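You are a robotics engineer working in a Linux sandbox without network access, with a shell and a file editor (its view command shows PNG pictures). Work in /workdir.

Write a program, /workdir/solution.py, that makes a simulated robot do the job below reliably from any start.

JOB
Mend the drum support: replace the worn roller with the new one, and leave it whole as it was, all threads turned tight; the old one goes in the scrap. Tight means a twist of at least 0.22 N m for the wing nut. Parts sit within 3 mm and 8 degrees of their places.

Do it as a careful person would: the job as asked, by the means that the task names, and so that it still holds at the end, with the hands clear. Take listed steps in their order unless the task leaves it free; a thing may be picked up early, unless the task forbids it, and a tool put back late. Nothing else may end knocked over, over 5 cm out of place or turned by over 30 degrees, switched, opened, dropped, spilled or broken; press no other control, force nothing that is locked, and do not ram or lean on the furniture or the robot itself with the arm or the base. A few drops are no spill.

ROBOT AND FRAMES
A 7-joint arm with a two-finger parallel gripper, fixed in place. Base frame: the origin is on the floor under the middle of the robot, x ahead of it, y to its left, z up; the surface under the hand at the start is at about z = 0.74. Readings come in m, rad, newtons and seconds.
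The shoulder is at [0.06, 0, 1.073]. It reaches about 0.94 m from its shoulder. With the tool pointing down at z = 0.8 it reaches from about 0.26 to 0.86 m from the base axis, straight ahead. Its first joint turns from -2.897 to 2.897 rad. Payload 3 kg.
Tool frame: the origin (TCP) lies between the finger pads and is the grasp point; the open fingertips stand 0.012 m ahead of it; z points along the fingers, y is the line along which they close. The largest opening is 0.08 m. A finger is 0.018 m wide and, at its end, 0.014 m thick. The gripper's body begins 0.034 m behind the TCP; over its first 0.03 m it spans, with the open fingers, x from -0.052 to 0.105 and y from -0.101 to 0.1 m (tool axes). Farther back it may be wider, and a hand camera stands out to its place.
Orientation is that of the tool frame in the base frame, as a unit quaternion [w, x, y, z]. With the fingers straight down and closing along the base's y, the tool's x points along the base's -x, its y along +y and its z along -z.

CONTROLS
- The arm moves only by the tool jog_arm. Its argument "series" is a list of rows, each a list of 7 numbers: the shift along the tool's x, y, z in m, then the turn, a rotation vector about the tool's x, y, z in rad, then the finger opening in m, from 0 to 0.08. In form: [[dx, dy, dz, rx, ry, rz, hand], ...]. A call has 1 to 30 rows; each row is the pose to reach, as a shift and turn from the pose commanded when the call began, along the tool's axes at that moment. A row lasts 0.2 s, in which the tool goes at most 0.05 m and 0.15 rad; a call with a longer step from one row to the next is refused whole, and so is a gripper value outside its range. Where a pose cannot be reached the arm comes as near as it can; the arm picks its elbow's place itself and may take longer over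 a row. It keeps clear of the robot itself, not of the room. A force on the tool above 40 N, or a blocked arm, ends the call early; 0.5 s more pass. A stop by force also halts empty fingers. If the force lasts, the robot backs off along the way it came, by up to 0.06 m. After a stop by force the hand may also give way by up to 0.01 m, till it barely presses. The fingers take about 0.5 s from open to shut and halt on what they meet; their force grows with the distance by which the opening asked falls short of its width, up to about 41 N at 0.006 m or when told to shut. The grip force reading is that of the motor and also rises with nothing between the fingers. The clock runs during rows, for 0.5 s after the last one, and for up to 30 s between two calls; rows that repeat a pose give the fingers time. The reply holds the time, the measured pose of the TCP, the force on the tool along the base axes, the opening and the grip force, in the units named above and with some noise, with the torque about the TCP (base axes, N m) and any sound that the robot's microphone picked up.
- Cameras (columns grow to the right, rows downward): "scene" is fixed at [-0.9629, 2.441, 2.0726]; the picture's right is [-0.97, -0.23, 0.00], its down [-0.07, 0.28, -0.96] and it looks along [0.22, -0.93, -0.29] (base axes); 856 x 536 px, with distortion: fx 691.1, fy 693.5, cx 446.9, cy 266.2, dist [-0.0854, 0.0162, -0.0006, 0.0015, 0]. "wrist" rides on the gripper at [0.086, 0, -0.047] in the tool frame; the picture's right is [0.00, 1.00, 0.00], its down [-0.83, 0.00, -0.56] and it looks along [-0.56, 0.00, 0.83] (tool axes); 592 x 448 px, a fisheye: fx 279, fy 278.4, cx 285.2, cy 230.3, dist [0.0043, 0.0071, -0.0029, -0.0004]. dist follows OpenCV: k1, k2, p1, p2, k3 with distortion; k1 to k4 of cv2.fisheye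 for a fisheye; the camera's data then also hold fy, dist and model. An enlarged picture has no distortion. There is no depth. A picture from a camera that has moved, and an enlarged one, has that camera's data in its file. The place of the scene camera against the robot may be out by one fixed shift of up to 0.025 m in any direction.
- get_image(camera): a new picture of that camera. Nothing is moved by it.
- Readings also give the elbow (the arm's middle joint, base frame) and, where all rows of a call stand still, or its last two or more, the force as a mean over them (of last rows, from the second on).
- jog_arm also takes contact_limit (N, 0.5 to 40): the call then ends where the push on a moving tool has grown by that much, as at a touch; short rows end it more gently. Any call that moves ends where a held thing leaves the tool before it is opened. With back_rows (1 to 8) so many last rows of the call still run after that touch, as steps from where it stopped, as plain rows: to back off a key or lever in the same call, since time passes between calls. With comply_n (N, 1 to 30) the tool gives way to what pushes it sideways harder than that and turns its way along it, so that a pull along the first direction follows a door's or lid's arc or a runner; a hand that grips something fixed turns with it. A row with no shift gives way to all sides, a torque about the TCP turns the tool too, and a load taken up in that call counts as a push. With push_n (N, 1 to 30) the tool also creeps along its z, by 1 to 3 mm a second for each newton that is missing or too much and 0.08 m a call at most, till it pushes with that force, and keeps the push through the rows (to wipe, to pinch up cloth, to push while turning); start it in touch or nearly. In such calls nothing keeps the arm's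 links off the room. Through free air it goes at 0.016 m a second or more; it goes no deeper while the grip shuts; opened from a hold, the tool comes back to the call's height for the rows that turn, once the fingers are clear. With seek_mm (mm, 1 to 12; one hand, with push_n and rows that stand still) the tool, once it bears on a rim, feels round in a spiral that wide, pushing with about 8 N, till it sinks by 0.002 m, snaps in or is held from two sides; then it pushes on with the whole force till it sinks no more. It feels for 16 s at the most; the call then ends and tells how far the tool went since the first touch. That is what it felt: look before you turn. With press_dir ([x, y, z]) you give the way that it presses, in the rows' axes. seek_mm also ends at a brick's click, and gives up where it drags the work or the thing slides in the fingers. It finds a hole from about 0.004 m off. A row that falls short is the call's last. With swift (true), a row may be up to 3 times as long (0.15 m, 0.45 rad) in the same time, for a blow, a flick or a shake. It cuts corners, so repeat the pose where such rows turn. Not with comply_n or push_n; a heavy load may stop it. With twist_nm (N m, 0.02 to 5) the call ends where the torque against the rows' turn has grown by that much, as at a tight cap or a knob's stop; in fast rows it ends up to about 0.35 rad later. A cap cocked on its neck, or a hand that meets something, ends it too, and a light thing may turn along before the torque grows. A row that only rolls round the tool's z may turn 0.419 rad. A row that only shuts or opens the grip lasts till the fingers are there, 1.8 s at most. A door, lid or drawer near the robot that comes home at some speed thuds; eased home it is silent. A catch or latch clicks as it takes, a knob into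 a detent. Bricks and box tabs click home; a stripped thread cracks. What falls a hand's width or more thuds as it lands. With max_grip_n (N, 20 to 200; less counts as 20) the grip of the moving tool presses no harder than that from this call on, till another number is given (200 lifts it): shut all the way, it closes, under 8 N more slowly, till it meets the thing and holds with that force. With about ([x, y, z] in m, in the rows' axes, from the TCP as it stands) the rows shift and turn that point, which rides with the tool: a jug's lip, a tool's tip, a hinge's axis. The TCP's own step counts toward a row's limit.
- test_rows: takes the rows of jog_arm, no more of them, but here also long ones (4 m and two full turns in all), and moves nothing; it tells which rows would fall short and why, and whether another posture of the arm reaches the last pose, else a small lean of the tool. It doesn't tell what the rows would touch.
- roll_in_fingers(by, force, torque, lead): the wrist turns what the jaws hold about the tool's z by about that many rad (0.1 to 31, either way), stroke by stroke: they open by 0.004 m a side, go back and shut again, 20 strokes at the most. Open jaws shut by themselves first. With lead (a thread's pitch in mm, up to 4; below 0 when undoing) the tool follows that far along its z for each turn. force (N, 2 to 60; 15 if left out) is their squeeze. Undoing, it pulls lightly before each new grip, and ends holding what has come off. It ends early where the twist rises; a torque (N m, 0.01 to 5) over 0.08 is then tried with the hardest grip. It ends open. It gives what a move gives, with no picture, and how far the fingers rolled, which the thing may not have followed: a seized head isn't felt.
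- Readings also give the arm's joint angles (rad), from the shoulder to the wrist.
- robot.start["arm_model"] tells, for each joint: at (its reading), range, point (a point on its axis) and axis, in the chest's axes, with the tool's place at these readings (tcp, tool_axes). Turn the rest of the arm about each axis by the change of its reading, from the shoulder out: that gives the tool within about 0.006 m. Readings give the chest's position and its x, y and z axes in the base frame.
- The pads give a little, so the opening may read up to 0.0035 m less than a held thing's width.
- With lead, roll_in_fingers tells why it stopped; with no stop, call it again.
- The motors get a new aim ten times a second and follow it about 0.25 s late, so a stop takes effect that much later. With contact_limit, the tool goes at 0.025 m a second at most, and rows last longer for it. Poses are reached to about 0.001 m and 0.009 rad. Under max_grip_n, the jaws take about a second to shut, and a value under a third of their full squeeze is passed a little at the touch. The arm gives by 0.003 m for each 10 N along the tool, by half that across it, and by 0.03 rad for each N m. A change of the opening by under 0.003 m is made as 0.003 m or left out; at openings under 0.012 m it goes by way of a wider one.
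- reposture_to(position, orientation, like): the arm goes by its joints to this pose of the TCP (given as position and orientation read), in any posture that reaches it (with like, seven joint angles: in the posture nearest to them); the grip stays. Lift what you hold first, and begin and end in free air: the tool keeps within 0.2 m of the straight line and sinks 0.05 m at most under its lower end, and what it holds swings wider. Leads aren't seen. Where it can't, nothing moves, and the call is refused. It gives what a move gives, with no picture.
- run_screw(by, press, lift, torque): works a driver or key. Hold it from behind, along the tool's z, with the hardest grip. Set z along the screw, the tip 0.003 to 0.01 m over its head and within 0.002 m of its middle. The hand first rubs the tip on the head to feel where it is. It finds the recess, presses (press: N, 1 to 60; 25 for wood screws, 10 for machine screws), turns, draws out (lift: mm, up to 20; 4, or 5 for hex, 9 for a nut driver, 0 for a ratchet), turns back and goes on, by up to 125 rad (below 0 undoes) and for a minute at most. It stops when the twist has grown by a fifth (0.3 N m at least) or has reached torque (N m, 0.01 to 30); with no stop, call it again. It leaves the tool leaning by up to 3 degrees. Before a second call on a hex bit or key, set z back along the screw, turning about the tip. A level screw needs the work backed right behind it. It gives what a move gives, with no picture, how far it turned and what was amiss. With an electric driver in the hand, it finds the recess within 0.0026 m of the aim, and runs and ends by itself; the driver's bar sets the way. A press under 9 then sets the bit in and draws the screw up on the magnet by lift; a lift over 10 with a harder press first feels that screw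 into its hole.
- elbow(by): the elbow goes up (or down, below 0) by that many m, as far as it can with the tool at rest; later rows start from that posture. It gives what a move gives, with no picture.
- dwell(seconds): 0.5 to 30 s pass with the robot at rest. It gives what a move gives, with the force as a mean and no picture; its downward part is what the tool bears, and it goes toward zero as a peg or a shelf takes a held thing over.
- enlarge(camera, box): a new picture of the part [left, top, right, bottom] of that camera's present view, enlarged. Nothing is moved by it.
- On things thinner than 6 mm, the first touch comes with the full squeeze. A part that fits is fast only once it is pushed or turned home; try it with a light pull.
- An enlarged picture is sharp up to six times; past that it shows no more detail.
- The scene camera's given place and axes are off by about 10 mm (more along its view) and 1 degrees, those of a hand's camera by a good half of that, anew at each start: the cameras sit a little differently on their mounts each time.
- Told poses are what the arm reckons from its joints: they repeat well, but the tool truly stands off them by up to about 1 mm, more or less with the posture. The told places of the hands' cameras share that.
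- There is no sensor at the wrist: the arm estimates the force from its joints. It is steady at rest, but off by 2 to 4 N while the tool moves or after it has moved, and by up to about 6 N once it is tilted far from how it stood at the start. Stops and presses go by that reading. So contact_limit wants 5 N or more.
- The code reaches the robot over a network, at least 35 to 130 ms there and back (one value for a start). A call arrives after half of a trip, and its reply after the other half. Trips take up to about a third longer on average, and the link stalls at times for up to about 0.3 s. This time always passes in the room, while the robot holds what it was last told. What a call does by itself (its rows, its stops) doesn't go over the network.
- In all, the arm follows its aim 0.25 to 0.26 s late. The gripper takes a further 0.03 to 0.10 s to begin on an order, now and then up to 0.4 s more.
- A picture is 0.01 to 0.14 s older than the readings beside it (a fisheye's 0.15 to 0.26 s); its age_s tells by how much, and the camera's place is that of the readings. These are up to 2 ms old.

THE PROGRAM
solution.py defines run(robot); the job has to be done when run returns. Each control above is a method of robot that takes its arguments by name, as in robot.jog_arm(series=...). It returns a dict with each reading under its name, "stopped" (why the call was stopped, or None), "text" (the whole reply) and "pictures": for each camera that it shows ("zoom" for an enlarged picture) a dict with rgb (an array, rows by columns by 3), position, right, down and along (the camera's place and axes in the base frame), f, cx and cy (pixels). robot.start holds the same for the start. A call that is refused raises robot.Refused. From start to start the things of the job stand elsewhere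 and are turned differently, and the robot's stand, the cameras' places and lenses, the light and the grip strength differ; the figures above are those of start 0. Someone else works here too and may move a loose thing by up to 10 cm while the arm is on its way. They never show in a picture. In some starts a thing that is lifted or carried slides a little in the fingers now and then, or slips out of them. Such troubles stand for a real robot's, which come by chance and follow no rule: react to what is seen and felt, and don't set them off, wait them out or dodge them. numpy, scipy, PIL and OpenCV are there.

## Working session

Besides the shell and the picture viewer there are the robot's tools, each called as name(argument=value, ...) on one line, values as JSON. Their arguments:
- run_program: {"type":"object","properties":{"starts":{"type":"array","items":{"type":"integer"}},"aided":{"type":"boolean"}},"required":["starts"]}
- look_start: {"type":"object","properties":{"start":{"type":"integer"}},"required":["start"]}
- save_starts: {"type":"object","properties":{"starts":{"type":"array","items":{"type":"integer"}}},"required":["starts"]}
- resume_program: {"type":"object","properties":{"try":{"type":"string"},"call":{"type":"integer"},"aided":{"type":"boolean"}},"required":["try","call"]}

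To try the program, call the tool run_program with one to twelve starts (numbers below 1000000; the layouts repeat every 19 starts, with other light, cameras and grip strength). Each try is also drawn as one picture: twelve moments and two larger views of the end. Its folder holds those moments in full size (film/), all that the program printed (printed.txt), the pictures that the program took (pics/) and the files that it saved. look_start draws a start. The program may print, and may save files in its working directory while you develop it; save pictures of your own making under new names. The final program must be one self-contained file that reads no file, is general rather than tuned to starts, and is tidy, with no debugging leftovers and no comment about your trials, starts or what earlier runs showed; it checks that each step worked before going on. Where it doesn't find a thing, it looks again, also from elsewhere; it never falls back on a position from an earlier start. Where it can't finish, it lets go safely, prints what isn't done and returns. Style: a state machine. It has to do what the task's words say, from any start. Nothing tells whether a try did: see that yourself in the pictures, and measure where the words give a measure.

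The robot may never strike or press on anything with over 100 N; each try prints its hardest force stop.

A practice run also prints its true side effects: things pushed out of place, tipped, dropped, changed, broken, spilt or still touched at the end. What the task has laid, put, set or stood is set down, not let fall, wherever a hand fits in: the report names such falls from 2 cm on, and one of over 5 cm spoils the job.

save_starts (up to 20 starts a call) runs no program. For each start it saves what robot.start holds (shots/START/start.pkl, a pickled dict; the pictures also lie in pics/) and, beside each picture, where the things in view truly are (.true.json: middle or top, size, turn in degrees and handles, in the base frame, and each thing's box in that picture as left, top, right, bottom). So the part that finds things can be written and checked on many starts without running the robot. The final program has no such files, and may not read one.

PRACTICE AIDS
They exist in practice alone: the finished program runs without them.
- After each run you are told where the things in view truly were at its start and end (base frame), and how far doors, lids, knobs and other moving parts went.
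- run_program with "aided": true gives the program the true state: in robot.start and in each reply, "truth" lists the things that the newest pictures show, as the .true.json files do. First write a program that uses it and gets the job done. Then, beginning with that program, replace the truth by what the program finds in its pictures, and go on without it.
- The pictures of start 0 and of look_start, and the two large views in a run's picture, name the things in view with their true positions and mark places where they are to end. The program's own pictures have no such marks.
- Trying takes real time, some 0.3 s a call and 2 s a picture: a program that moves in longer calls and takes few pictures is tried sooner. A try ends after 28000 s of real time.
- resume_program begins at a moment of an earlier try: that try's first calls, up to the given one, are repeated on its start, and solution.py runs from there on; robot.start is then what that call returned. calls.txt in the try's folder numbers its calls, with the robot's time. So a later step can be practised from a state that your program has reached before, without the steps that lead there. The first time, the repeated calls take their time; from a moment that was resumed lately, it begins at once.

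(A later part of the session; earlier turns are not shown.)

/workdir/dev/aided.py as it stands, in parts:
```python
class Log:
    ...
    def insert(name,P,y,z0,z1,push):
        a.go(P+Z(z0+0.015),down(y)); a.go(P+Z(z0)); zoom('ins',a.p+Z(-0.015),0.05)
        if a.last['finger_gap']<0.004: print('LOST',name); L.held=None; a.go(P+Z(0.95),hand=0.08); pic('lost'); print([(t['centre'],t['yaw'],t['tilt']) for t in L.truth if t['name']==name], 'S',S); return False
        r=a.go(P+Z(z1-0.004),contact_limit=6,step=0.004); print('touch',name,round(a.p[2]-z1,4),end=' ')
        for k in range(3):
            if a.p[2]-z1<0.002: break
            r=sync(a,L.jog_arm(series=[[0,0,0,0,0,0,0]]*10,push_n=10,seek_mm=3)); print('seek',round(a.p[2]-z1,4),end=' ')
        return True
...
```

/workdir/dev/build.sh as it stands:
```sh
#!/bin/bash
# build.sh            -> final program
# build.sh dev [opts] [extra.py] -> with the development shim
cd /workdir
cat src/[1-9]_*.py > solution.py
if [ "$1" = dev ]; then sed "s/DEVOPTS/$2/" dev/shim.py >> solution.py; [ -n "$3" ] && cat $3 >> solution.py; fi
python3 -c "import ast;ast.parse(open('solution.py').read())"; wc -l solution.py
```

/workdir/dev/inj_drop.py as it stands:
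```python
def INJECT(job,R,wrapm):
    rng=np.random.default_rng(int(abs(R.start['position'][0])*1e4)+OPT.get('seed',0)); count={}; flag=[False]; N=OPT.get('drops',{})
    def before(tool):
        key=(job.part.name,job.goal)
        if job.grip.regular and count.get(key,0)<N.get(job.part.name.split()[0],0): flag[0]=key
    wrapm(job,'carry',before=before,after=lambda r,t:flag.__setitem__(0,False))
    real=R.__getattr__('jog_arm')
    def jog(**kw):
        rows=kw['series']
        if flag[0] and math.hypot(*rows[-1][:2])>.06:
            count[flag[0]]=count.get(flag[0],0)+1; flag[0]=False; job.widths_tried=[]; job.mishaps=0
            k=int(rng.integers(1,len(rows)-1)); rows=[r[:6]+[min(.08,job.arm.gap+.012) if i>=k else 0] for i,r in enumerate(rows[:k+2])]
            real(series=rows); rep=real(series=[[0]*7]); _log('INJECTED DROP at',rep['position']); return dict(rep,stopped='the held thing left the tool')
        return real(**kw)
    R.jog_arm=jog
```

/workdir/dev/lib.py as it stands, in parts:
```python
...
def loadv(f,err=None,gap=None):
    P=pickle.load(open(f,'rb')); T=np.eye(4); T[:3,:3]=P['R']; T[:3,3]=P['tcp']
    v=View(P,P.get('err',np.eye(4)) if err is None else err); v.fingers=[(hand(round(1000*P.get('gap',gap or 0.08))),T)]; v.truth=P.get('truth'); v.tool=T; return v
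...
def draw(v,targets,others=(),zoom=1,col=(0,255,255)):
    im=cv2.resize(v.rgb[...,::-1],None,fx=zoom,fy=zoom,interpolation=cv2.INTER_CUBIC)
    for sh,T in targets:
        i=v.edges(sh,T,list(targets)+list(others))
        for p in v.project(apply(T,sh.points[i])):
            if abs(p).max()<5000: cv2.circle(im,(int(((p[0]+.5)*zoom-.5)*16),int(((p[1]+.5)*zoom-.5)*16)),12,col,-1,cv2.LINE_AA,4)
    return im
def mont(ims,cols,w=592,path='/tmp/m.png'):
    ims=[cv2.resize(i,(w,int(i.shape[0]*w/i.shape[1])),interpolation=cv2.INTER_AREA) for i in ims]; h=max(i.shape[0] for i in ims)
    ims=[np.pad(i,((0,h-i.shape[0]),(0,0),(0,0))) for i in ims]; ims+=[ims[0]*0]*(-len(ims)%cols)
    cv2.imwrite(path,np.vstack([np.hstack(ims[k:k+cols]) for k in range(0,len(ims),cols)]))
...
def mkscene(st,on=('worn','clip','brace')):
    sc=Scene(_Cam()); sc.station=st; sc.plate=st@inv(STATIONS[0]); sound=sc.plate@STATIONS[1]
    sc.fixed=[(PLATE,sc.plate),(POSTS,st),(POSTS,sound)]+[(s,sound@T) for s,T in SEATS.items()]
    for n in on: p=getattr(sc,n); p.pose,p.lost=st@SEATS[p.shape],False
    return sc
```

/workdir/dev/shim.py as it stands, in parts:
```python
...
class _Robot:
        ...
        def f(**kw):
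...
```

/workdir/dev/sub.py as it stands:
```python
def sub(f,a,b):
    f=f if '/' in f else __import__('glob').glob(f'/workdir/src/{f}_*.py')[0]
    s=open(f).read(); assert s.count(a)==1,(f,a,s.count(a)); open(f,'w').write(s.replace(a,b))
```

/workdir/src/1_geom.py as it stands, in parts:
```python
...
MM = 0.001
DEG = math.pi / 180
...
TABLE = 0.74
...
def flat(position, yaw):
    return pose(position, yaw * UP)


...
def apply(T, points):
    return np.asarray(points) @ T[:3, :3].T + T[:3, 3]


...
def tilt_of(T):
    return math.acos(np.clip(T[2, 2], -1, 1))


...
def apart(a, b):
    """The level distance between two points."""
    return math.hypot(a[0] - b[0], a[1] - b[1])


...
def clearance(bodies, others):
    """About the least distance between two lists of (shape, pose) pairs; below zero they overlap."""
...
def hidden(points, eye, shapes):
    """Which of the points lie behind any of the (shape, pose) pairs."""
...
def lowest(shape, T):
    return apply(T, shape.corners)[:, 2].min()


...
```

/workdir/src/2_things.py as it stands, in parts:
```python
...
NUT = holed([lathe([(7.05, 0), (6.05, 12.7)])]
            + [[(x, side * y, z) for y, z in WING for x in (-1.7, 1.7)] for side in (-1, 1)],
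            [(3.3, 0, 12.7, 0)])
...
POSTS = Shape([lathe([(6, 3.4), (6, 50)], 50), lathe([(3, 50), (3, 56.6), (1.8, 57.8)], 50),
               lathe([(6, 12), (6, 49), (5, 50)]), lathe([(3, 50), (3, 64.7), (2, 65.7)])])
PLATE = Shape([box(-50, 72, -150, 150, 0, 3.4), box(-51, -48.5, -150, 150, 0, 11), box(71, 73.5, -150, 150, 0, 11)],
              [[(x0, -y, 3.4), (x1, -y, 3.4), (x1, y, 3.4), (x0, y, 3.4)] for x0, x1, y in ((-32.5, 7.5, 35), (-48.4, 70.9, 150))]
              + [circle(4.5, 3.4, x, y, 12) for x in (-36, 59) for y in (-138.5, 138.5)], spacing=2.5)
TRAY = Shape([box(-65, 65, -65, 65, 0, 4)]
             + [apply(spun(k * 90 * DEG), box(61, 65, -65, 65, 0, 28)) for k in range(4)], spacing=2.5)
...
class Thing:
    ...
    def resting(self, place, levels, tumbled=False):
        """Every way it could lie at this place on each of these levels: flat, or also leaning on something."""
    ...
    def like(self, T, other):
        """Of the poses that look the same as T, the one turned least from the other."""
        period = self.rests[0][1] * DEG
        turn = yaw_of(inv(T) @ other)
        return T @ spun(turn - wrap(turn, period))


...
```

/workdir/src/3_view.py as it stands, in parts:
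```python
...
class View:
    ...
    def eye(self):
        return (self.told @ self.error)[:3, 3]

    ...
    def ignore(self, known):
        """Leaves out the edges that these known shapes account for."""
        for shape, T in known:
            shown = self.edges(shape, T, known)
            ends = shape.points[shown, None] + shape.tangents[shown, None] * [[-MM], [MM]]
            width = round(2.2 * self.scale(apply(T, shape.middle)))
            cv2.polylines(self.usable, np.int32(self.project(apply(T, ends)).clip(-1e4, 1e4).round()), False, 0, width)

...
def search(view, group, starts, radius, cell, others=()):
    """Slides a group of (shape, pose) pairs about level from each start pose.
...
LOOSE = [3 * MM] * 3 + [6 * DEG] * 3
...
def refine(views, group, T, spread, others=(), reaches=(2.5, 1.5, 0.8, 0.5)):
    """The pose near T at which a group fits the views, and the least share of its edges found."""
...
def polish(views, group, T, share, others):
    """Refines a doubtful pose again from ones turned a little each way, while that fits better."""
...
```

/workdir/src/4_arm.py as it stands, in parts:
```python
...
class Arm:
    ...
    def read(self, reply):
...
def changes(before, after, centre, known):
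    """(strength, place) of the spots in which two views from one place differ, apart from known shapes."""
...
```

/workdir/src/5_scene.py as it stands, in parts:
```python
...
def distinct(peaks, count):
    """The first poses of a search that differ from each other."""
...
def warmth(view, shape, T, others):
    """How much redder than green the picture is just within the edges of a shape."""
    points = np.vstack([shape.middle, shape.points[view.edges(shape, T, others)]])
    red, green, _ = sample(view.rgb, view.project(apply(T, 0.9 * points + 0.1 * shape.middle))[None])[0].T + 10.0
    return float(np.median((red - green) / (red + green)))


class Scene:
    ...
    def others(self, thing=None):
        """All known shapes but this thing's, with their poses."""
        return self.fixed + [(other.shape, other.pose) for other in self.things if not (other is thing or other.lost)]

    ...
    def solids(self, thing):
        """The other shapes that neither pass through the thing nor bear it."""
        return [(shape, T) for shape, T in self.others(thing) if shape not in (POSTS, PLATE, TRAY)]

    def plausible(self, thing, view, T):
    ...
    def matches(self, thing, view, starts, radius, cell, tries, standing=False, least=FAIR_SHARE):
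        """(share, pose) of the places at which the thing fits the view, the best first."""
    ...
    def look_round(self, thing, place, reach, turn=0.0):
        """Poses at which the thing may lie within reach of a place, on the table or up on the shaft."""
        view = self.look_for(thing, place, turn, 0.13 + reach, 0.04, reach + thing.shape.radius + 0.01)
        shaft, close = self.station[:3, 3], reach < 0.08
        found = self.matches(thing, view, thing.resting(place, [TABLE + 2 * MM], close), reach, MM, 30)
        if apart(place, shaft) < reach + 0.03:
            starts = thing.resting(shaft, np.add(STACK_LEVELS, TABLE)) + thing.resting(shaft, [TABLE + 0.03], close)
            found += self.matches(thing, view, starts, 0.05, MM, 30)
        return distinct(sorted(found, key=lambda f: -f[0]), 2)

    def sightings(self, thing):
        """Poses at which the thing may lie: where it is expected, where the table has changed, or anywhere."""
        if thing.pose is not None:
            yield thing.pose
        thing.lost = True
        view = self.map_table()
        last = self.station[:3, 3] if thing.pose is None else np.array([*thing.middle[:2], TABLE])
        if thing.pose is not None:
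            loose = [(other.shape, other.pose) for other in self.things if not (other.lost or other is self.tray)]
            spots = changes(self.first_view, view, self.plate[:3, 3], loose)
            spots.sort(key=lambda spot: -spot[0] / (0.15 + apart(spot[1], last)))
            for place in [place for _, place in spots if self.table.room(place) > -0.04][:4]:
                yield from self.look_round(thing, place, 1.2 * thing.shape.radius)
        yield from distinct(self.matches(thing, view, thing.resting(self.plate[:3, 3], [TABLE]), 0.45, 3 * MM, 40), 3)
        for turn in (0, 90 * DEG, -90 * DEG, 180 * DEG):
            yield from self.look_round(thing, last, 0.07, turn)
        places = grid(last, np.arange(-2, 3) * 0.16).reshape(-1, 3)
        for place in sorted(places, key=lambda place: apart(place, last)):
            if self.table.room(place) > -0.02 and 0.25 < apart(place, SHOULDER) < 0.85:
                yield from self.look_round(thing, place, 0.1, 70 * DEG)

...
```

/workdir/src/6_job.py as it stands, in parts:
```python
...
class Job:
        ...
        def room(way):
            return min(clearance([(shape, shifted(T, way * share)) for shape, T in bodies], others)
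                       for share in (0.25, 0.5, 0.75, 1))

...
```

run_program(starts=[62,64,66,68,70,72,74,51], aided=true)

```text
start 62: the program ran to its end; ended at 576 s after 355 calls; force stops 0; side effects: none; picture: runs/026_start62/film.png
truly, at the start (base frame, m): roller middle [0.61, 0.03, 0.764], turned -90.0 degrees; shaft brace middle [0.635, 0.03, 0.795], turned -90.0 degrees; roller middle [0.539, -0.313, 0.752], turned -163.0 degrees; shaft brace middle [0.635, -0.13, 0.795], turned -90.0 degrees; triangle clip middle [0.613, 0.03, 0.78], turned -90.0 degrees; wing nut middle [0.61, 0.03, 0.805], turned -90.0 degrees; triangle clip middle [0.613, -0.13, 0.78], turned -90.0 degrees; wing nut middle [0.61, -0.13, 0.805], turned -90.0 degrees; worn roller middle [0.61, -0.13, 0.764], turned -90.0 degrees; scrap top [0.61, 0.23, 0.744], turned -90.0 degrees; leaflet middle [0.822, 0.004, 0.873], turned -94.0 degrees; scrap tray middle [0.61, 0.23, 0.754], turned -90.0 degrees
truly, at the end (base frame, m): roller middle [0.61, 0.03, 0.764], turned -90.0 degrees; shaft brace middle [0.635, 0.03, 0.795], turned -90.0 degrees; roller middle [0.539, -0.313, 0.752], turned -163.0 degrees; shaft brace middle [0.518, -0.148, 0.745], turned -162.0 degrees; worn roller middle [0.611, 0.23, 0.756], turned -31.0 degrees; scrap top [0.61, 0.23, 0.744], turned -90.0 degrees
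wing nut: it has slipped out of the fingers
brace: it has slipped out of the fingers
brace: it has slipped out of the fingers
Stopped, as the scrap tray cannot be found. Not done: scrapping the worn roller; fitting the new roller; fitting the clip; fitting the brace; fitting the wing nut.
calls 355 pics 74 t 575.7

start 64: the program ran to its end; ended at 505 s after 332 calls; force stops 0; side effects: none; picture: runs/026_start64/film.png
truly, at the start (base frame, m): roller middle [0.66, 0.13, 0.764], turned -90.0 degrees; shaft brace middle [0.685, 0.13, 0.795], turned -90.0 degrees; roller middle [0.74, -0.194, 0.752], turned -155.0 degrees; shaft brace middle [0.685, -0.03, 0.795], turned -90.0 degrees; triangle clip middle [0.663, 0.13, 0.78], turned -90.0 degrees; wing nut middle [0.66, 0.13, 0.805], turned -90.0 degrees; triangle clip middle [0.663, -0.03, 0.78], turned -90.0 degrees; wing nut middle [0.66, -0.03, 0.805], turned -90.0 degrees; worn roller middle [0.66, -0.03, 0.764], turned -90.0 degrees; scrap top [0.66, 0.33, 0.744], turned -90.0 degrees; scrap tray middle [0.66, 0.33, 0.754], turned -90.0 degrees
truly, at the end (base frame, m): roller middle [0.66, 0.13, 0.764], turned -90.0 degrees; shaft brace middle [0.685, 0.13, 0.795], turned -90.0 degrees; roller middle [0.74, -0.194, 0.752], turned -155.0 degrees; shaft brace middle [0.481, 0.01, 0.745], turned -89.0 degrees; triangle clip middle [0.663, 0.13, 0.78], turned -90.0 degrees; wing nut middle [0.66, 0.13, 0.805], turned -90.0 degrees; triangle clip middle [0.5, -0.09, 0.744], turned -72.0 degrees; wing nut middle [0.565, -0.028, 0.752], turned -29.0 degrees; worn roller middle [0.661, 0.33, 0.756], turned -45.0 degrees; scrap top [0.661, 0.33, 0.744], turned -90.0 degrees
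wing nut: it has slipped out of the fingers
Stopped, as the scrap tray cannot be found. Not done: scrapping the worn roller; fitting the new roller; fitting the clip; fitting the brace; fitting the wing nut.
calls 332 pics 65 t 505.1

start 66: the program ran to its end; ended at 729 s after 387 calls; force stops 0; side effects: none; picture: runs/026_start66/film.png
truly, at the start (base frame, m): roller middle [0.481, 0.523, 0.764], turned -45.0 degrees; shaft brace middle [0.499, 0.541, 0.795], turned -45.0 degrees; roller middle [0.651, 0.249, 0.752], turned 122.0 degrees; shaft brace middle [0.612, 0.428, 0.795], turned -45.0 degrees; triangle clip middle [0.483, 0.525, 0.78], turned -45.0 degrees; wing nut middle [0.481, 0.523, 0.805], turned -45.0 degrees; triangle clip middle [0.596, 0.412, 0.78], turned -45.0 degrees; wing nut middle [0.594, 0.41, 0.805], turned -45.0 degrees; worn roller middle [0.594, 0.41, 0.764], turned -45.0 degrees; scrap top [0.339, 0.665, 0.744], turned -45.0 degrees
truly, at the end (base frame, m): roller middle [0.481, 0.523, 0.764], turned -45.0 degrees; shaft brace middle [0.499, 0.541, 0.795], turned -45.0 degrees; roller middle [0.651, 0.249, 0.752], turned 122.0 degrees; shaft brace middle [0.612, 0.428, 0.795], turned -45.0 degrees; triangle clip middle [0.483, 0.525, 0.78], turned -45.0 degrees; wing nut middle [0.481, 0.523, 0.805], turned -45.0 degrees; triangle clip middle [0.596, 0.412, 0.78], turned -45.0 degrees; wing nut middle [0.602, 0.373, 0.757], turned 155.0 degrees; worn roller middle [0.594, 0.41, 0.764], turned -45.0 degrees; scrap top [0.339, 0.665, 0.744], turned -45.0 degrees; scrap tray middle [0.339, 0.665, 0.754], turned -45.0 degrees
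wing nut: it has slipped out of the fingers
Stopped, as the wing nut cannot be found. Not done: taking off the wing nut; taking off the brace; taking off the clip; scrapping the worn roller; fitting the new roller; fitting the clip; fitting the brace; fitting the wing nut.
calls 387 pics 100 t 729.1

start 68: the program ran to its end; ended at 565 s after 359 calls; force stops 0; side effects: none; picture: runs/026_start68/film.png
truly, at the start (base frame, m): roller middle [0.375, 0.629, 0.764], turned -45.0 degrees; shaft brace middle [0.392, 0.647, 0.795], turned -45.0 degrees; roller middle [0.591, 0.421, 0.752], turned 172.0 degrees; shaft brace middle [0.506, 0.534, 0.795], turned -45.0 degrees; triangle clip middle [0.377, 0.631, 0.78], turned -45.0 degrees; wing nut middle [0.375, 0.629, 0.805], turned -45.0 degrees; triangle clip middle [0.49, 0.518, 0.78], turned -45.0 degrees; wing nut middle [0.488, 0.516, 0.805], turned -45.0 degrees; worn roller middle [0.488, 0.516, 0.764], turned -45.0 degrees; scrap top [0.233, 0.771, 0.744], turned -45.0 degrees
truly, at the end (base frame, m): roller middle [0.375, 0.629, 0.764], turned -45.0 degrees; shaft brace middle [0.392, 0.647, 0.795], turned -45.0 degrees; roller middle [0.591, 0.421, 0.752], turned 172.0 degrees; shaft brace middle [0.328, 0.476, 0.745], turned -30.0 degrees; triangle clip middle [0.377, 0.631, 0.78], turned -45.0 degrees; wing nut middle [0.375, 0.629, 0.805], turned -45.0 degrees; triangle clip middle [0.464, 0.339, 0.744], turned -81.0 degrees; wing nut middle [0.408, 0.416, 0.752], turned -40.0 degrees; worn roller middle [0.233, 0.771, 0.756], turned 0.0 degrees; scrap top [0.234, 0.772, 0.744], turned -45.0 degrees; leaflet middle [0.575, 0.745, 0.873], turned -39.0 degrees
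wing nut: it has slipped out of the fingers
Stopped, as the scrap tray cannot be found. Not done: scrapping the worn roller; fitting the new roller; fitting the clip; fitting the brace; fitting the wing nut.
calls 359 pics 71 t 565.1

start 70: the program ran to its end; ended at 500 s after 329 calls; force stops 0; side effects: none; picture: runs/026_start70/film.png
truly, at the start (base frame, m): roller middle [0.516, 0.629, 0.764], turned -45.0 degrees; shaft brace middle [0.534, 0.647, 0.795], turned -45.0 degrees; roller middle [0.721, 0.396, 0.752], turned 51.0 degrees; shaft brace middle [0.647, 0.534, 0.795], turned -45.0 degrees; triangle clip middle [0.518, 0.631, 0.78], turned -45.0 degrees; wing nut middle [0.516, 0.629, 0.805], turned -45.0 degrees; triangle clip middle [0.631, 0.518, 0.78], turned -45.0 degrees; wing nut middle [0.629, 0.516, 0.805], turned -45.0 degrees; worn roller middle [0.629, 0.516, 0.764], turned -45.0 degrees; scrap top [0.375, 0.771, 0.744], turned -45.0 degrees
truly, at the end (base frame, m): roller middle [0.516, 0.629, 0.764], turned -45.0 degrees; shaft brace middle [0.534, 0.647, 0.795], turned -45.0 degrees; roller middle [0.721, 0.396, 0.752], turned 51.0 degrees; shaft brace middle [0.569, 0.376, 0.745], turned -54.0 degrees; triangle clip middle [0.518, 0.631, 0.78], turned -45.0 degrees; wing nut middle [0.516, 0.629, 0.805], turned -45.0 degrees; triangle clip middle [0.469, 0.415, 0.744], turned -14.0 degrees; wing nut middle [0.555, 0.455, 0.752], turned 19.0 degrees; worn roller middle [0.361, 0.757, 0.756], turned -45.0 degrees; scrap top [0.375, 0.772, 0.744], turned -45.0 degrees; leaflet middle [0.721, 0.809, 0.873], turned -33.0 degrees
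wing nut: it has slipped out of the fingers
Stopped, as the scrap tray cannot be found. Not done: scrapping the worn roller; fitting the new roller; fitting the clip; fitting the brace; fitting the wing nut.
calls 329 pics 67 t 500.1

start 72: the program ran to its end; ended at 612 s after 403 calls; force stops 0; side effects: none; picture: runs/026_start72/film.png
truly, at the start (base frame, m): roller middle [0.551, 0.594, 0.764], turned -45.0 degrees; shaft brace middle [0.569, 0.612, 0.795], turned -45.0 degrees; roller middle [0.496, 0.414, 0.752], turned -56.0 degrees; shaft brace middle [0.682, 0.499, 0.795], turned -45.0 degrees; triangle clip middle [0.553, 0.596, 0.78], turned -45.0 degrees; wing nut middle [0.551, 0.594, 0.805], turned -45.0 degrees; triangle clip middle [0.666, 0.483, 0.78], turned -45.0 degrees; wing nut middle [0.665, 0.481, 0.805], turned -45.0 degrees; worn roller middle [0.665, 0.481, 0.764], turned -45.0 degrees; scrap top [0.41, 0.735, 0.744], turned -45.0 degrees
truly, at the end (base frame, m): roller middle [0.551, 0.594, 0.764], turned -45.0 degrees; shaft brace middle [0.569, 0.612, 0.795], turned -45.0 degrees; roller middle [0.496, 0.414, 0.752], turned -56.0 degrees; shaft brace middle [0.605, 0.301, 0.745], turned -61.0 degrees; triangle clip middle [0.553, 0.596, 0.78], turned -45.0 degrees; wing nut middle [0.551, 0.594, 0.805], turned -45.0 degrees; triangle clip middle [0.444, 0.501, 0.744], turned -8.0 degrees; wing nut middle [0.614, 0.382, 0.752], turned 15.0 degrees; worn roller middle [0.394, 0.723, 0.756], turned 76.0 degrees; scrap top [0.408, 0.739, 0.744], turned -44.0 degrees; leaflet middle [0.793, 0.785, 0.873], turned -44.0 degrees
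wing nut: it has slipped out of the fingers
worn roller: it has slipped out of the fingers
Stopped, as the scrap tray cannot be found. Not done: scrapping the worn roller; fitting the new roller; fitting the clip; fitting the brace; fitting the wing nut.
calls 403 pics 83 t 612.4

start 74: the program ran to its end; ended at 494 s after 330 calls; force stops 0; side effects: none; picture: runs/026_start74/film.png
truly, at the start (base frame, m): roller middle [0.66, 0.13, 0.764], turned -90.0 degrees; shaft brace middle [0.685, 0.13, 0.795], turned -90.0 degrees; roller middle [0.536, -0.084, 0.752], turned 44.0 degrees; shaft brace middle [0.685, -0.03, 0.795], turned -90.0 degrees; triangle clip middle [0.663, 0.13, 0.78], turned -90.0 degrees; wing nut middle [0.66, 0.13, 0.805], turned -90.0 degrees; triangle clip middle [0.663, -0.03, 0.78], turned -90.0 degrees; wing nut middle [0.66, -0.03, 0.805], turned -90.0 degrees; worn roller middle [0.66, -0.03, 0.764], turned -90.0 degrees; scrap top [0.66, 0.33, 0.744], turned -90.0 degrees; scrap tray middle [0.66, 0.33, 0.754], turned -90.0 degrees
truly, at the end (base frame, m): roller middle [0.66, 0.13, 0.764], turned -90.0 degrees; shaft brace middle [0.685, 0.13, 0.795], turned -90.0 degrees; roller middle [0.536, -0.084, 0.752], turned 44.0 degrees; shaft brace middle [0.459, 0.01, 0.745], turned -89.0 degrees; triangle clip middle [0.663, 0.13, 0.78], turned -90.0 degrees; wing nut middle [0.66, 0.13, 0.805], turned -90.0 degrees; triangle clip middle [0.599, -0.17, 0.744], turned -78.0 degrees; wing nut middle [0.553, 0.017, 0.752], turned -15.0 degrees; worn roller middle [0.661, 0.33, 0.756], turned -46.0 degrees; scrap top [0.66, 0.33, 0.744], turned -90.0 degrees
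wing nut: it has slipped out of the fingers
Stopped, as the scrap tray cannot be found. Not done: scrapping the worn roller; fitting the new roller; fitting the clip; fitting the brace; fitting the wing nut.
calls 330 pics 67 t 494.4

start 51: the program ran to its end; ended at 606 s after 399 calls; force stops 0; side effects: none; picture: runs/026_start51/film.png
truly, at the start (base frame, m): roller middle [0.516, 0.629, 0.764], turned -45.0 degrees; shaft brace middle [0.534, 0.647, 0.795], turned -45.0 degrees; roller middle [0.721, 0.396, 0.752], turned 51.0 degrees; shaft brace middle [0.647, 0.534, 0.795], turned -45.0 degrees; triangle clip middle [0.518, 0.631, 0.78], turned -45.0 degrees; wing nut middle [0.516, 0.629, 0.805], turned -45.0 degrees; triangle clip middle [0.631, 0.518, 0.78], turned -45.0 degrees; wing nut middle [0.629, 0.516, 0.805], turned -45.0 degrees; worn roller middle [0.629, 0.516, 0.764], turned -45.0 degrees; scrap top [0.375, 0.771, 0.744], turned -45.0 degrees
truly, at the end (base frame, m): roller middle [0.516, 0.629, 0.764], turned -45.0 degrees; shaft brace middle [0.534, 0.647, 0.795], turned -45.0 degrees; roller middle [0.721, 0.396, 0.752], turned 51.0 degrees; shaft brace middle [0.588, 0.376, 0.745], turned -55.0 degrees; triangle clip middle [0.518, 0.631, 0.78], turned -45.0 degrees; wing nut middle [0.516, 0.629, 0.805], turned -45.0 degrees; triangle clip middle [0.469, 0.495, 0.744], turned -9.0 degrees; wing nut middle [0.493, 0.397, 0.752], turned -62.0 degrees; worn roller middle [0.362, 0.758, 0.756], turned -45.0 degrees; scrap top [0.375, 0.771, 0.744], turned -45.0 degrees; leaflet middle [0.721, 0.809, 0.873], turned -33.0 degrees
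wing nut: it has slipped out of the fingers
Stopped, as the scrap tray cannot be found. Not done: scrapping the worn roller; fitting the new roller; fitting the clip; fitting the brace; fitting the wing nut.
calls 399 pics 81 t 606.0
```

```bash
cd /workdir; awk '/^release_worn/{s=1} s' runs/026_start74/trace.txt | cut -c1-170 | head -22; for r in 62 64 66 68 70 72 74 51; do echo == $r; dev/sum.py 026_start$r wing | cut -c1-150; done
```

```text
release_worn call 246 t350.6 p[0.6601 0.3298 0.7688] gap0.0567 push0.0
check_worn call 248 t352.7 p[0.6597 0.3301 0.7985] gap0.0678 push-0.4
      pic 42 call 252
    match 0.015 ['0.91 worn roller [0.6607 0.3306 0.7552] yaw44 tilt0.2 e[-0.3  0.6 -0.8] dyaw0.2 ttilt0']
      q [(0.91+0.15j)]
      pic 43 call 255
  confirm 0.89 worn roller [0.6606 0.3306 0.7553] yaw44 tilt0.2 e[-0.4  0.6 -0.7] dyaw-0.2 ttilt0
      q [0.89, 0.28]
      pic 44 call 258
    match 0.015 []
      pic 45 call 261
    match 0.015 []
  confirm 0 ('NONE', array([0.66, 0.33, 0.74]))
      pic 46 call 264
   round [0.668 0.272] 0.11158064348263995
      pic 47 call 267
    match 0.11158064348263995 []
      q [0.4, 0.36, 0.3, 0.3, 0.29, 0.28]
   round [ 0.674 -0.022] 0.11158064348263995
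      pic 48 call 270
    match 0.11158064348263995 []
      q [(0.57-0.02j), (0.55-0.01j), (0.55-0.02j), (0.55-0.02j), (0.53-0.02j), 0.38]
== 62
DROP wing call 139 z0.8319]
  0.83 [0.5345 -0.1181 0.7513] y33 t0.3/0 e0.7 after 1 max 0.0
== 64
DROP wing call 142 z0.8321]
  0.85 [0.5658 -0.0282 0.7515] y-119 t0.3/0 e0.8
== 66
DROP wing call 143 z0.8349]
== 68
DROP wing call 143 z0.8332]
  0.88 [0.4627 0.49 0.7555] y32 t0.4/0 e0.5 after 1 max 0.0 | 0.0356 False p 0 l 0 gap 0.0351
  0.87 [0.4081 0.4164 0.7516] y-130 t0.3/0 e0.4
== 70
DROP wing call 138 z0.8302]
  0.84 [0.554 0.4554 0.752] y-71 t0.1/0 e1.0
== 72
DROP wing call 139 z0.8298]
  0.86 [0.6134 0.3812 0.7513] y105 t0.1/0 e0.8 after 1 max 0.0
== 74
DROP wing call 137 z0.8294]
  0.84 [0.5529 0.017 0.7512] y-105 t0.4/0 e0.8 after 1 max 0.0
== 51
DROP wing call 141 z0.8354]
  0.76 [0.5904 0.4717 0.7496] y67 t138.9/140 e0.7 after 1 max 0.0 | 0.0137 False p -20 l 119 gap 0.0125
  0.69 [0.5456 0.3996 0.745] y22 t92.9/94 e1.0 after 1 max 0.0 | 0.0364 False p -20 l 73 gap 0.0349
  0.87 [0.4931 0.3968 0.7515] y-152 t0.3/0 e0.5
```

```bash
cd /workdir; awk '/INJECTED/{s=1} s' runs/026_start66/trace.txt | grep -v " q \[" | cut -c1-190 | head -60
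```

```text
INJECTED DROP at [0.5538, 0.3791, 0.8349]
MISHAP it has slipped out of the fingers
check_wing call 146 t204.3 p[0.5538 0.3791 0.8349] gap0.0331 push-0.1
      pic 20 call 150
    match 0.015 []
      pic 21 call 153
    match 0.015 []
  confirm 0 ('NONE', array([0.554, 0.379, 0.74 ]))
      pic 22 call 156
   round [0.603 0.375] 0.025479379898262832
      pic 23 call 159
    match 0.025479379898262832 ['0.44 wing nut [0.6264 0.3623 0.7595] yaw-130 tilt102.1 e[ 24.4 -10.7   2.5] dyaw-15.1 ttilt54']
    match 0.05 ['0.46 wing nut [0.581  0.375  0.7839] yaw122 tilt86.5 e[-21.    2.   26.9] dyaw57.2 ttilt54', '0.45 wing nut [0.57   0.3893 0.7904] yaw-53 tilt115.2 e[-32.   16.3  33.4] dyaw
      pic 24 call 162
    match 0.015 []
      pic 25 call 165
    match 0.015 []
  confirm 0 ('NONE', array([0.572, 0.369, 0.783]))
      pic 26 call 168
    match 0.015 ['0.45 wing nut [0.5643 0.4052 0.7904] yaw-42 tilt115.4 e[-37.7  32.2  33.4] dyaw72.7 ttilt54']
      pic 27 call 171
    match 0.015 []
      pic 28 call 174
    match 0.015 ['0.43 wing nut [0.5557 0.3975 0.7897] yaw-50 tilt111.5 e[-46.3  24.5  32.7] dyaw64.6 ttilt54']
  confirm 0.19 wing nut [0.5629 0.4027 0.7956] yaw-45 tilt116.6 e[-39.1  29.7  38.6] dyaw69.7 ttilt54
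   round [0.499 0.527] 0.025479379898262832
      pic 29 call 177
    match 0.025479379898262832 ['0.43 wing nut [0.5212 0.5217 0.7629] yaw-71 tilt116.0 e[ 40.2  -1.3 -42.1] dyaw64.3 ttilt0']
      pic 30 call 180
    match 0.015 []
      pic 31 call 182
    match 0.015 []
  confirm 0 ('NONE', array([0.531, 0.525, 0.768]))
   round [0.699 0.419] 0.025479379898262832
      pic 32 call 185
    match 0.025479379898262832 ['0.49 wing nut [0.6732 0.4188 0.7487] yaw19 tilt113.7 e[71.2 45.8 -8.3] dyaw-45.9 ttilt54', '0.46 wing nut [0.6788 0.41   0.7472] yaw-102 tilt97.6 e[76.8 37. 
      pic 33 call 188
    match 0.015 []
      pic 34 call 191
    match 0.015 []
  confirm 0 ('NONE', array([0.683, 0.422, 0.753]))
      pic 35 call 194
    match 0.015 []
      pic 36 call 197
    match 0.015 []
  confirm 0 ('NONE', array([0.687, 0.402, 0.749]))
   round [0.523 0.605] 0.025479379898262832
      pic 37 call 200
    match 0.025479379898262832 []
    match 0.45 ['0.45 wing nut [0.5545 0.4305 0.7422] yaw29 tilt93.9 e[-47.5  57.5 -14.8] dyaw-35.9 ttilt54']
      pic 38 call 203
    match 0.015 []
      pic 39 call 206
    match 0.015 []
  confirm 0 ('NONE', array([0.562, 0.421, 0.743]))
   round [0.554 0.379] 0.07
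      pic 40 call 209
    match 0.07 ['0.49 wing nut [0.5977 0.3458 0.753 ] yaw-3 tilt78.1 e[ -4.3 -27.2  -4. ] dyaw-67.6 ttilt54', '0.45 wing nut [0.5983 0.3708 0.7611] yaw-74 tilt71.9 e[-3.7 -2.2  4.1] dyaw41.1
    match 0.05 ['0.45 wing nut [0.5862 0.3757 0.7885] yaw99 tilt65.7 e[-15.8   2.7  31.5] dyaw34.4 ttilt54', '0.45 wing nut [0.5871 0.374  0.786 ] yaw-75 tilt66.4 e[-14.9   1.   29. ] dyaw39
      pic 41 call 212
```

```bash
cd /workdir; cat > /tmp/v.py <<'E'
exec(open('/workdir/dev/lib.py').read())
ims=[]
for k in (23,24,25,40,41,42):
    v=loadv(glob.glob(f'/workdir/runs/026_start66/{k:03d}_*.pkl')[0]); ims.append(np.ascontiguousarray(v.rgb[...,::-1]))
    print(k,[ (t['centre'],t['yaw'],t['tilt']) for t in v.truth if t['name']=='wing nut'],v.eye.round(3))
mont(ims,3,500)
E
python3 /tmp/v.py; cat dev/n2.py | head -40
```

```text
23 [([0.481, 0.523, 0.805], -45.0, 0), ([0.602, 0.373, 0.757], 155.0, 54)] [0.572 0.356 0.893]
24 [([0.481, 0.523, 0.805], -45.0, 0), ([0.602, 0.373, 0.757], 155.0, 54)] [0.544 0.35  0.93 ]
25 [([0.481, 0.523, 0.805], -45.0, 0), ([0.602, 0.373, 0.757], 155.0, 54)] [0.623 0.312 0.906]
40 [([0.481, 0.523, 0.805], -45.0, 0), ([0.602, 0.373, 0.757], 155.0, 54)] [0.526 0.359 0.936]
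41 [([0.481, 0.523, 0.805], -45.0, 0), ([0.602, 0.373, 0.757], 155.0, 54)] [0.559 0.323 0.899]
42 [([0.481, 0.523, 0.805], -45.0, 0), ([0.602, 0.373, 0.757], 155.0, 54)] [0.637 0.282 0.893]
exec(open('/workdir/dev/lib.py').read())
# first close looks after a nut drop: is the true pose found, and how do false ones score?
def cases():
    for run,n in (('020_start36',(29,30,31,32,33,34,35)),('020_start41',None),('020_start3',None),('020_start8',None),('020_start6',None)):
        txt=open(f'/workdir/runs/{run}/trace.txt').read()
        m=re.search(r'station True \[(.*?)\] (\S+)',txt); st=flat([float(x) for x in m.group(1).split()],float(m.group(2))*DEG)
        L=txt.split('INJECTED')[1]; ks=n or [int(k) for k in re.findall(r'pic (\d+)',L)][1:(6 if '41' in run else 3)]
        for k in ks:
            v=loadv(glob.glob(f'/workdir/runs/{run}/{k:03d}_*.pkl')[0])
            N=[t for t in v.truth if t['name']=='wing nut' and t['centre'][2]<.79]
            if N and v.dist is None: yield run,k,st,v,N[0]
if __name__=='__main__':
  for run,k,st,v,N in cases():
    sc=mkscene(st); nut=sc.nut; sc.table=type('T',(),{'room':lambda s,p:1})(); c=np.array(N['centre'])
    v.ignore(sc.others(nut)); t=time.time()
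    F=sc.matches(nut,v,nut.resting(c+(.006,.004,0),[.742],True),float(sys.argv[1]),MM,30,least=.25); t=time.time()-t
    d=lambda T:round(float(np.linalg.norm(apply(T,NUT.middle)-c))*1000)
    good=[(round(float(q),2),d(T),round(tilt_of(T)/DEG)) for q,T in F if d(T)<5 and abs(tilt_of(T)/DEG-N['tilt'])<10]
    bad=[(round(float(q),2),d(T),round(tilt_of(T)/DEG)) for q,T in F if not(d(T)<5 and abs(tilt_of(T)/DEG-N['tilt'])<10)]
    print(run[4:],k,N['tilt'],f'{t:.1f}s',good[:1],'| bad',bad[:2])
```

View /tmp/m.png

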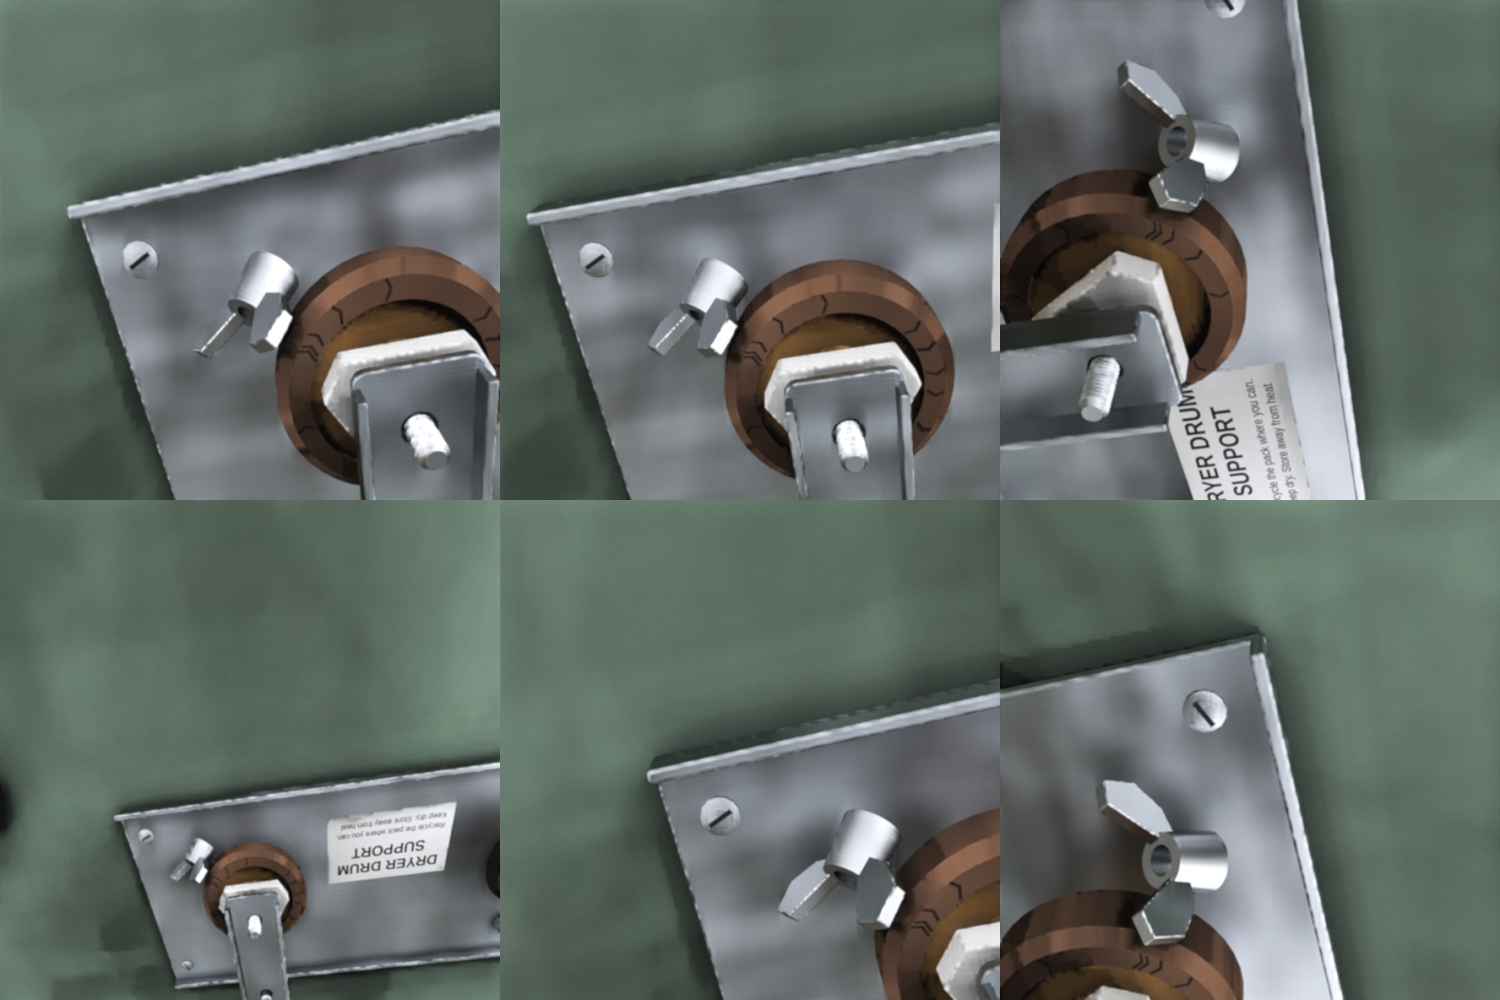

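```bash
cd /workdir; cat > /tmp/d.py <<'E'
exec(open('/workdir/dev/lib.py').read())
run='026_start66'
txt=open(f'/workdir/runs/{run}/trace.txt').read()
m=re.search(r'station True \[(.*?)\] (\S+)',txt); st=flat([float(x) for x in m.group(1).split()],float(m.group(2))*DEG)
sc=mkscene(st); nut=sc.nut; sc.table=type('T',(),{'room':lambda s,p:1})(); c=np.array([.602,.373,.757])
V={k:loadv(glob.glob(f'/workdir/runs/{run}/{k:03d}_*.pkl')[0]) for k in (23,24,25,41,42)}
for v in V.values(): v.ignore(sc.others(nut))
best=[]
v=V[42]; F=sc.matches(nut,v,nut.resting(c,[.744],True),.012,MM,40,least=.25)
for q,T in F[:4]:
    T2,q2=refine([V[41],V[42]],nut.alone,T,LOOSE,sc.others(nut),(3,2,1.2,.8,.5)); print(round(q,2),round(q2,2),apply(T2,NUT.middle).round(4),round(tilt_of(T2)/DEG)); best.append((q2,T2))
T=max(best,key=lambda f:f[0])[1]; T,q=polish([V[41],V[42]],nut.alone,T,max(b[0] for b in best),sc.others(nut)); print('polished',q,tilt_of(T)/DEG,lowest(NUT,T),clearance([(NUT,T)],sc.solids(nut)))
np.save('/tmp/T66.npy',T)
for k,v in V.items():
    print(k,round(refine([v],nut.alone,T,LOOSE,sc.others(nut),(2.5,2,1.2,.6))[1],2),'hidden',hidden(apply(T,NUT.middle)[None],v.eye,sc.solids(nut)),'warm',round(warmth(v,NUT,T,sc.others(nut)),2))
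    if k in(23,25):
        pk=search(v,nut.alone,nut.resting((.603,.375,0),[.742],True),.0255,MM)
        r=[i for i,(s,P) in enumerate(pk) if np.linalg.norm(apply(P,NUT.middle)[:2]-apply(T,NUT.middle)[:2])<.006 and (nut.like(P,T)[:3,:3]*T[:3,:3]).sum()>2.85]
        D=distinct(pk,200); rd=[i for i,P in enumerate(D) if np.linalg.norm(apply(P,NUT.middle)[:2]-apply(T,NUT.middle)[:2])<.006 and (nut.like(P,T)[:3,:3]*T[:3,:3]).sum()>2.85]
        print('  ranks',r[:5],rd[:5],len(pk),pk[0][0],pk[r[0]][0] if r else None)
ims=[]
for k in (23,25,42):
    im=draw(V[k],[(NUT,T)],sc.others(nut),2); im[cv2.resize(V[k].usable,im.shape[1::-1])==0]//=2; ims.append(im)
mont(ims,3,600)
E
time python3 /tmp/d.py
```

```text
0.83 0.68 [0.6019 0.3735 0.756 ] 54
0.54 0.29 [0.6024 0.3705 0.762 ] 98
0.49 0.25 [0.5923 0.3668 0.7503] 73
0.48 0.31 [0.5986 0.3756 0.7505] 91
polished 0.6904761904761905 54.030864880950816 0.7434728411145449 0.0011612050735007482
23 0.7 hidden [False] warm -0.01
  ranks [146, 339, 400, 510, 530] [54] 21632 0.18872295 0.12221354
24 0.72 hidden [False] warm -0.01
25 0.76 hidden [False] warm -0.01
  ranks [4, 210, 238, 392, 421] [3] 17750 0.16152643 0.15746893
41 0.75 hidden [False] warm -0.01
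42 0.82 hidden [False] warm -0.01
real	0m18.414s
user	0m18.575s
sys	0m0.044s
```

View /tmp/m.png

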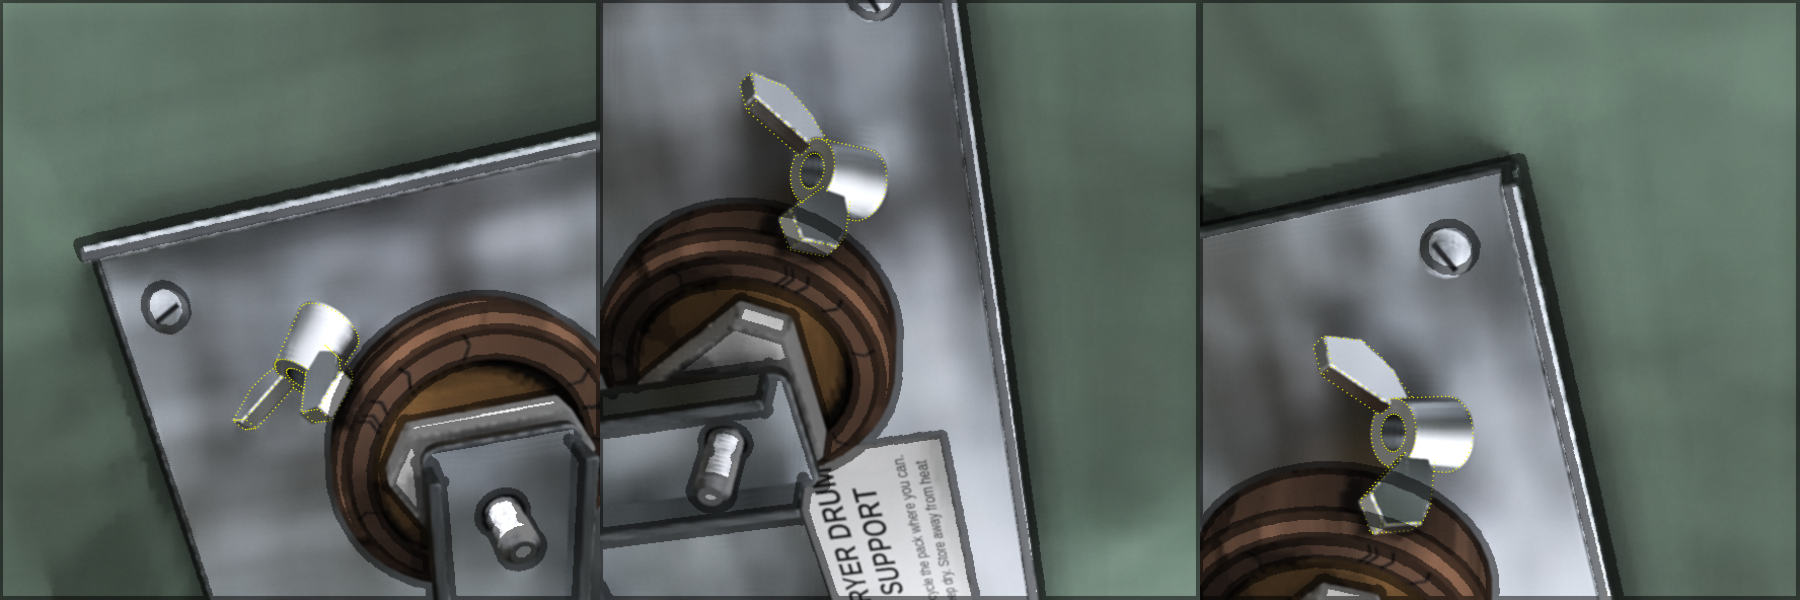

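```bash
cd /workdir; python3 - <<'E'
import sys; sys.path.insert(0,'dev')
from sub import sub
sub('5','''        """The other shapes that neither pass through the thing nor bear it."""
        return [(shape, T) for shape, T in self.others(thing) if shape not in (POSTS, PLATE, TRAY)]
''','''        """The other shapes that neither pass through the thing, nor bear it, nor may lie in it."""
        others = self.fixed if thing is self.tray else self.others(thing)
        return [(shape, T) for shape, T in others if shape not in (POSTS, PLATE, TRAY)]
''')
sub('5','''[TABLE + 2 * MM], close), reach, MM, 30)''','''[TABLE + 2 * MM], close), reach, MM, 60)''')
sub('5','''        if thing.pose is not None:
            loose = [(other.shape, other.pose) for other in self.things if not (other.lost or other is self.tray)]
            spots = changes(self.first_view, view, self.plate[:3, 3], loose)
            spots.sort(key=lambda spot: -spot[0] / (0.15 + apart(spot[1], last)))
            for place in [place for _, place in spots if self.table.room(place) > -0.04][:4]:
                yield from self.look_round(thing, place, 1.2 * thing.shape.radius)
        yield from distinct(self.matches(thing, view, thing.resting(self.plate[:3, 3], [TABLE]), 0.45, 3 * MM, 40), 3)
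        for turn in (0, 90 * DEG, -90 * DEG, 180 * DEG):
            yield from self.look_round(thing, last, 0.07, turn)
''','''        spots = [] if thing.pose is None else self.changed_spots(view, last)
        for turn in (0, 90 * DEG, -90 * DEG, 180 * DEG):
            for place in spots[:2 if turn else 4]:
                yield from self.look_round(thing, place, 1.2 * thing.shape.radius, turn)
            if not turn:
                anywhere = thing.resting(self.plate[:3, 3], [TABLE])
                yield from distinct(self.matches(thing, view, anywhere, 0.45, 3 * MM, 40), 3)
            yield from self.look_round(thing, last, 0.07, turn)
''')
sub('5','''    def sightings(self, thing):
''','''    def changed_spots(self, view, near):
        """Places where the table looks other than at first, the plainest and nearest first."""
        loose = [(thing.shape, thing.pose) for thing in self.things if not (thing.lost or thing is self.tray)]
        spots = changes(self.first_view, view, self.plate[:3, 3], loose)
        spots.sort(key=lambda spot: -spot[0] / (0.15 + apart(spot[1], near)))
        return [place for _, place in spots if self.table.room(place) > -0.04]

    def sightings(self, thing):
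''')
E
dev/build.sh dev "save=1,drops=dict(wing=2)" dev/inj_drop.py
```

```text
1758 solution.py
```

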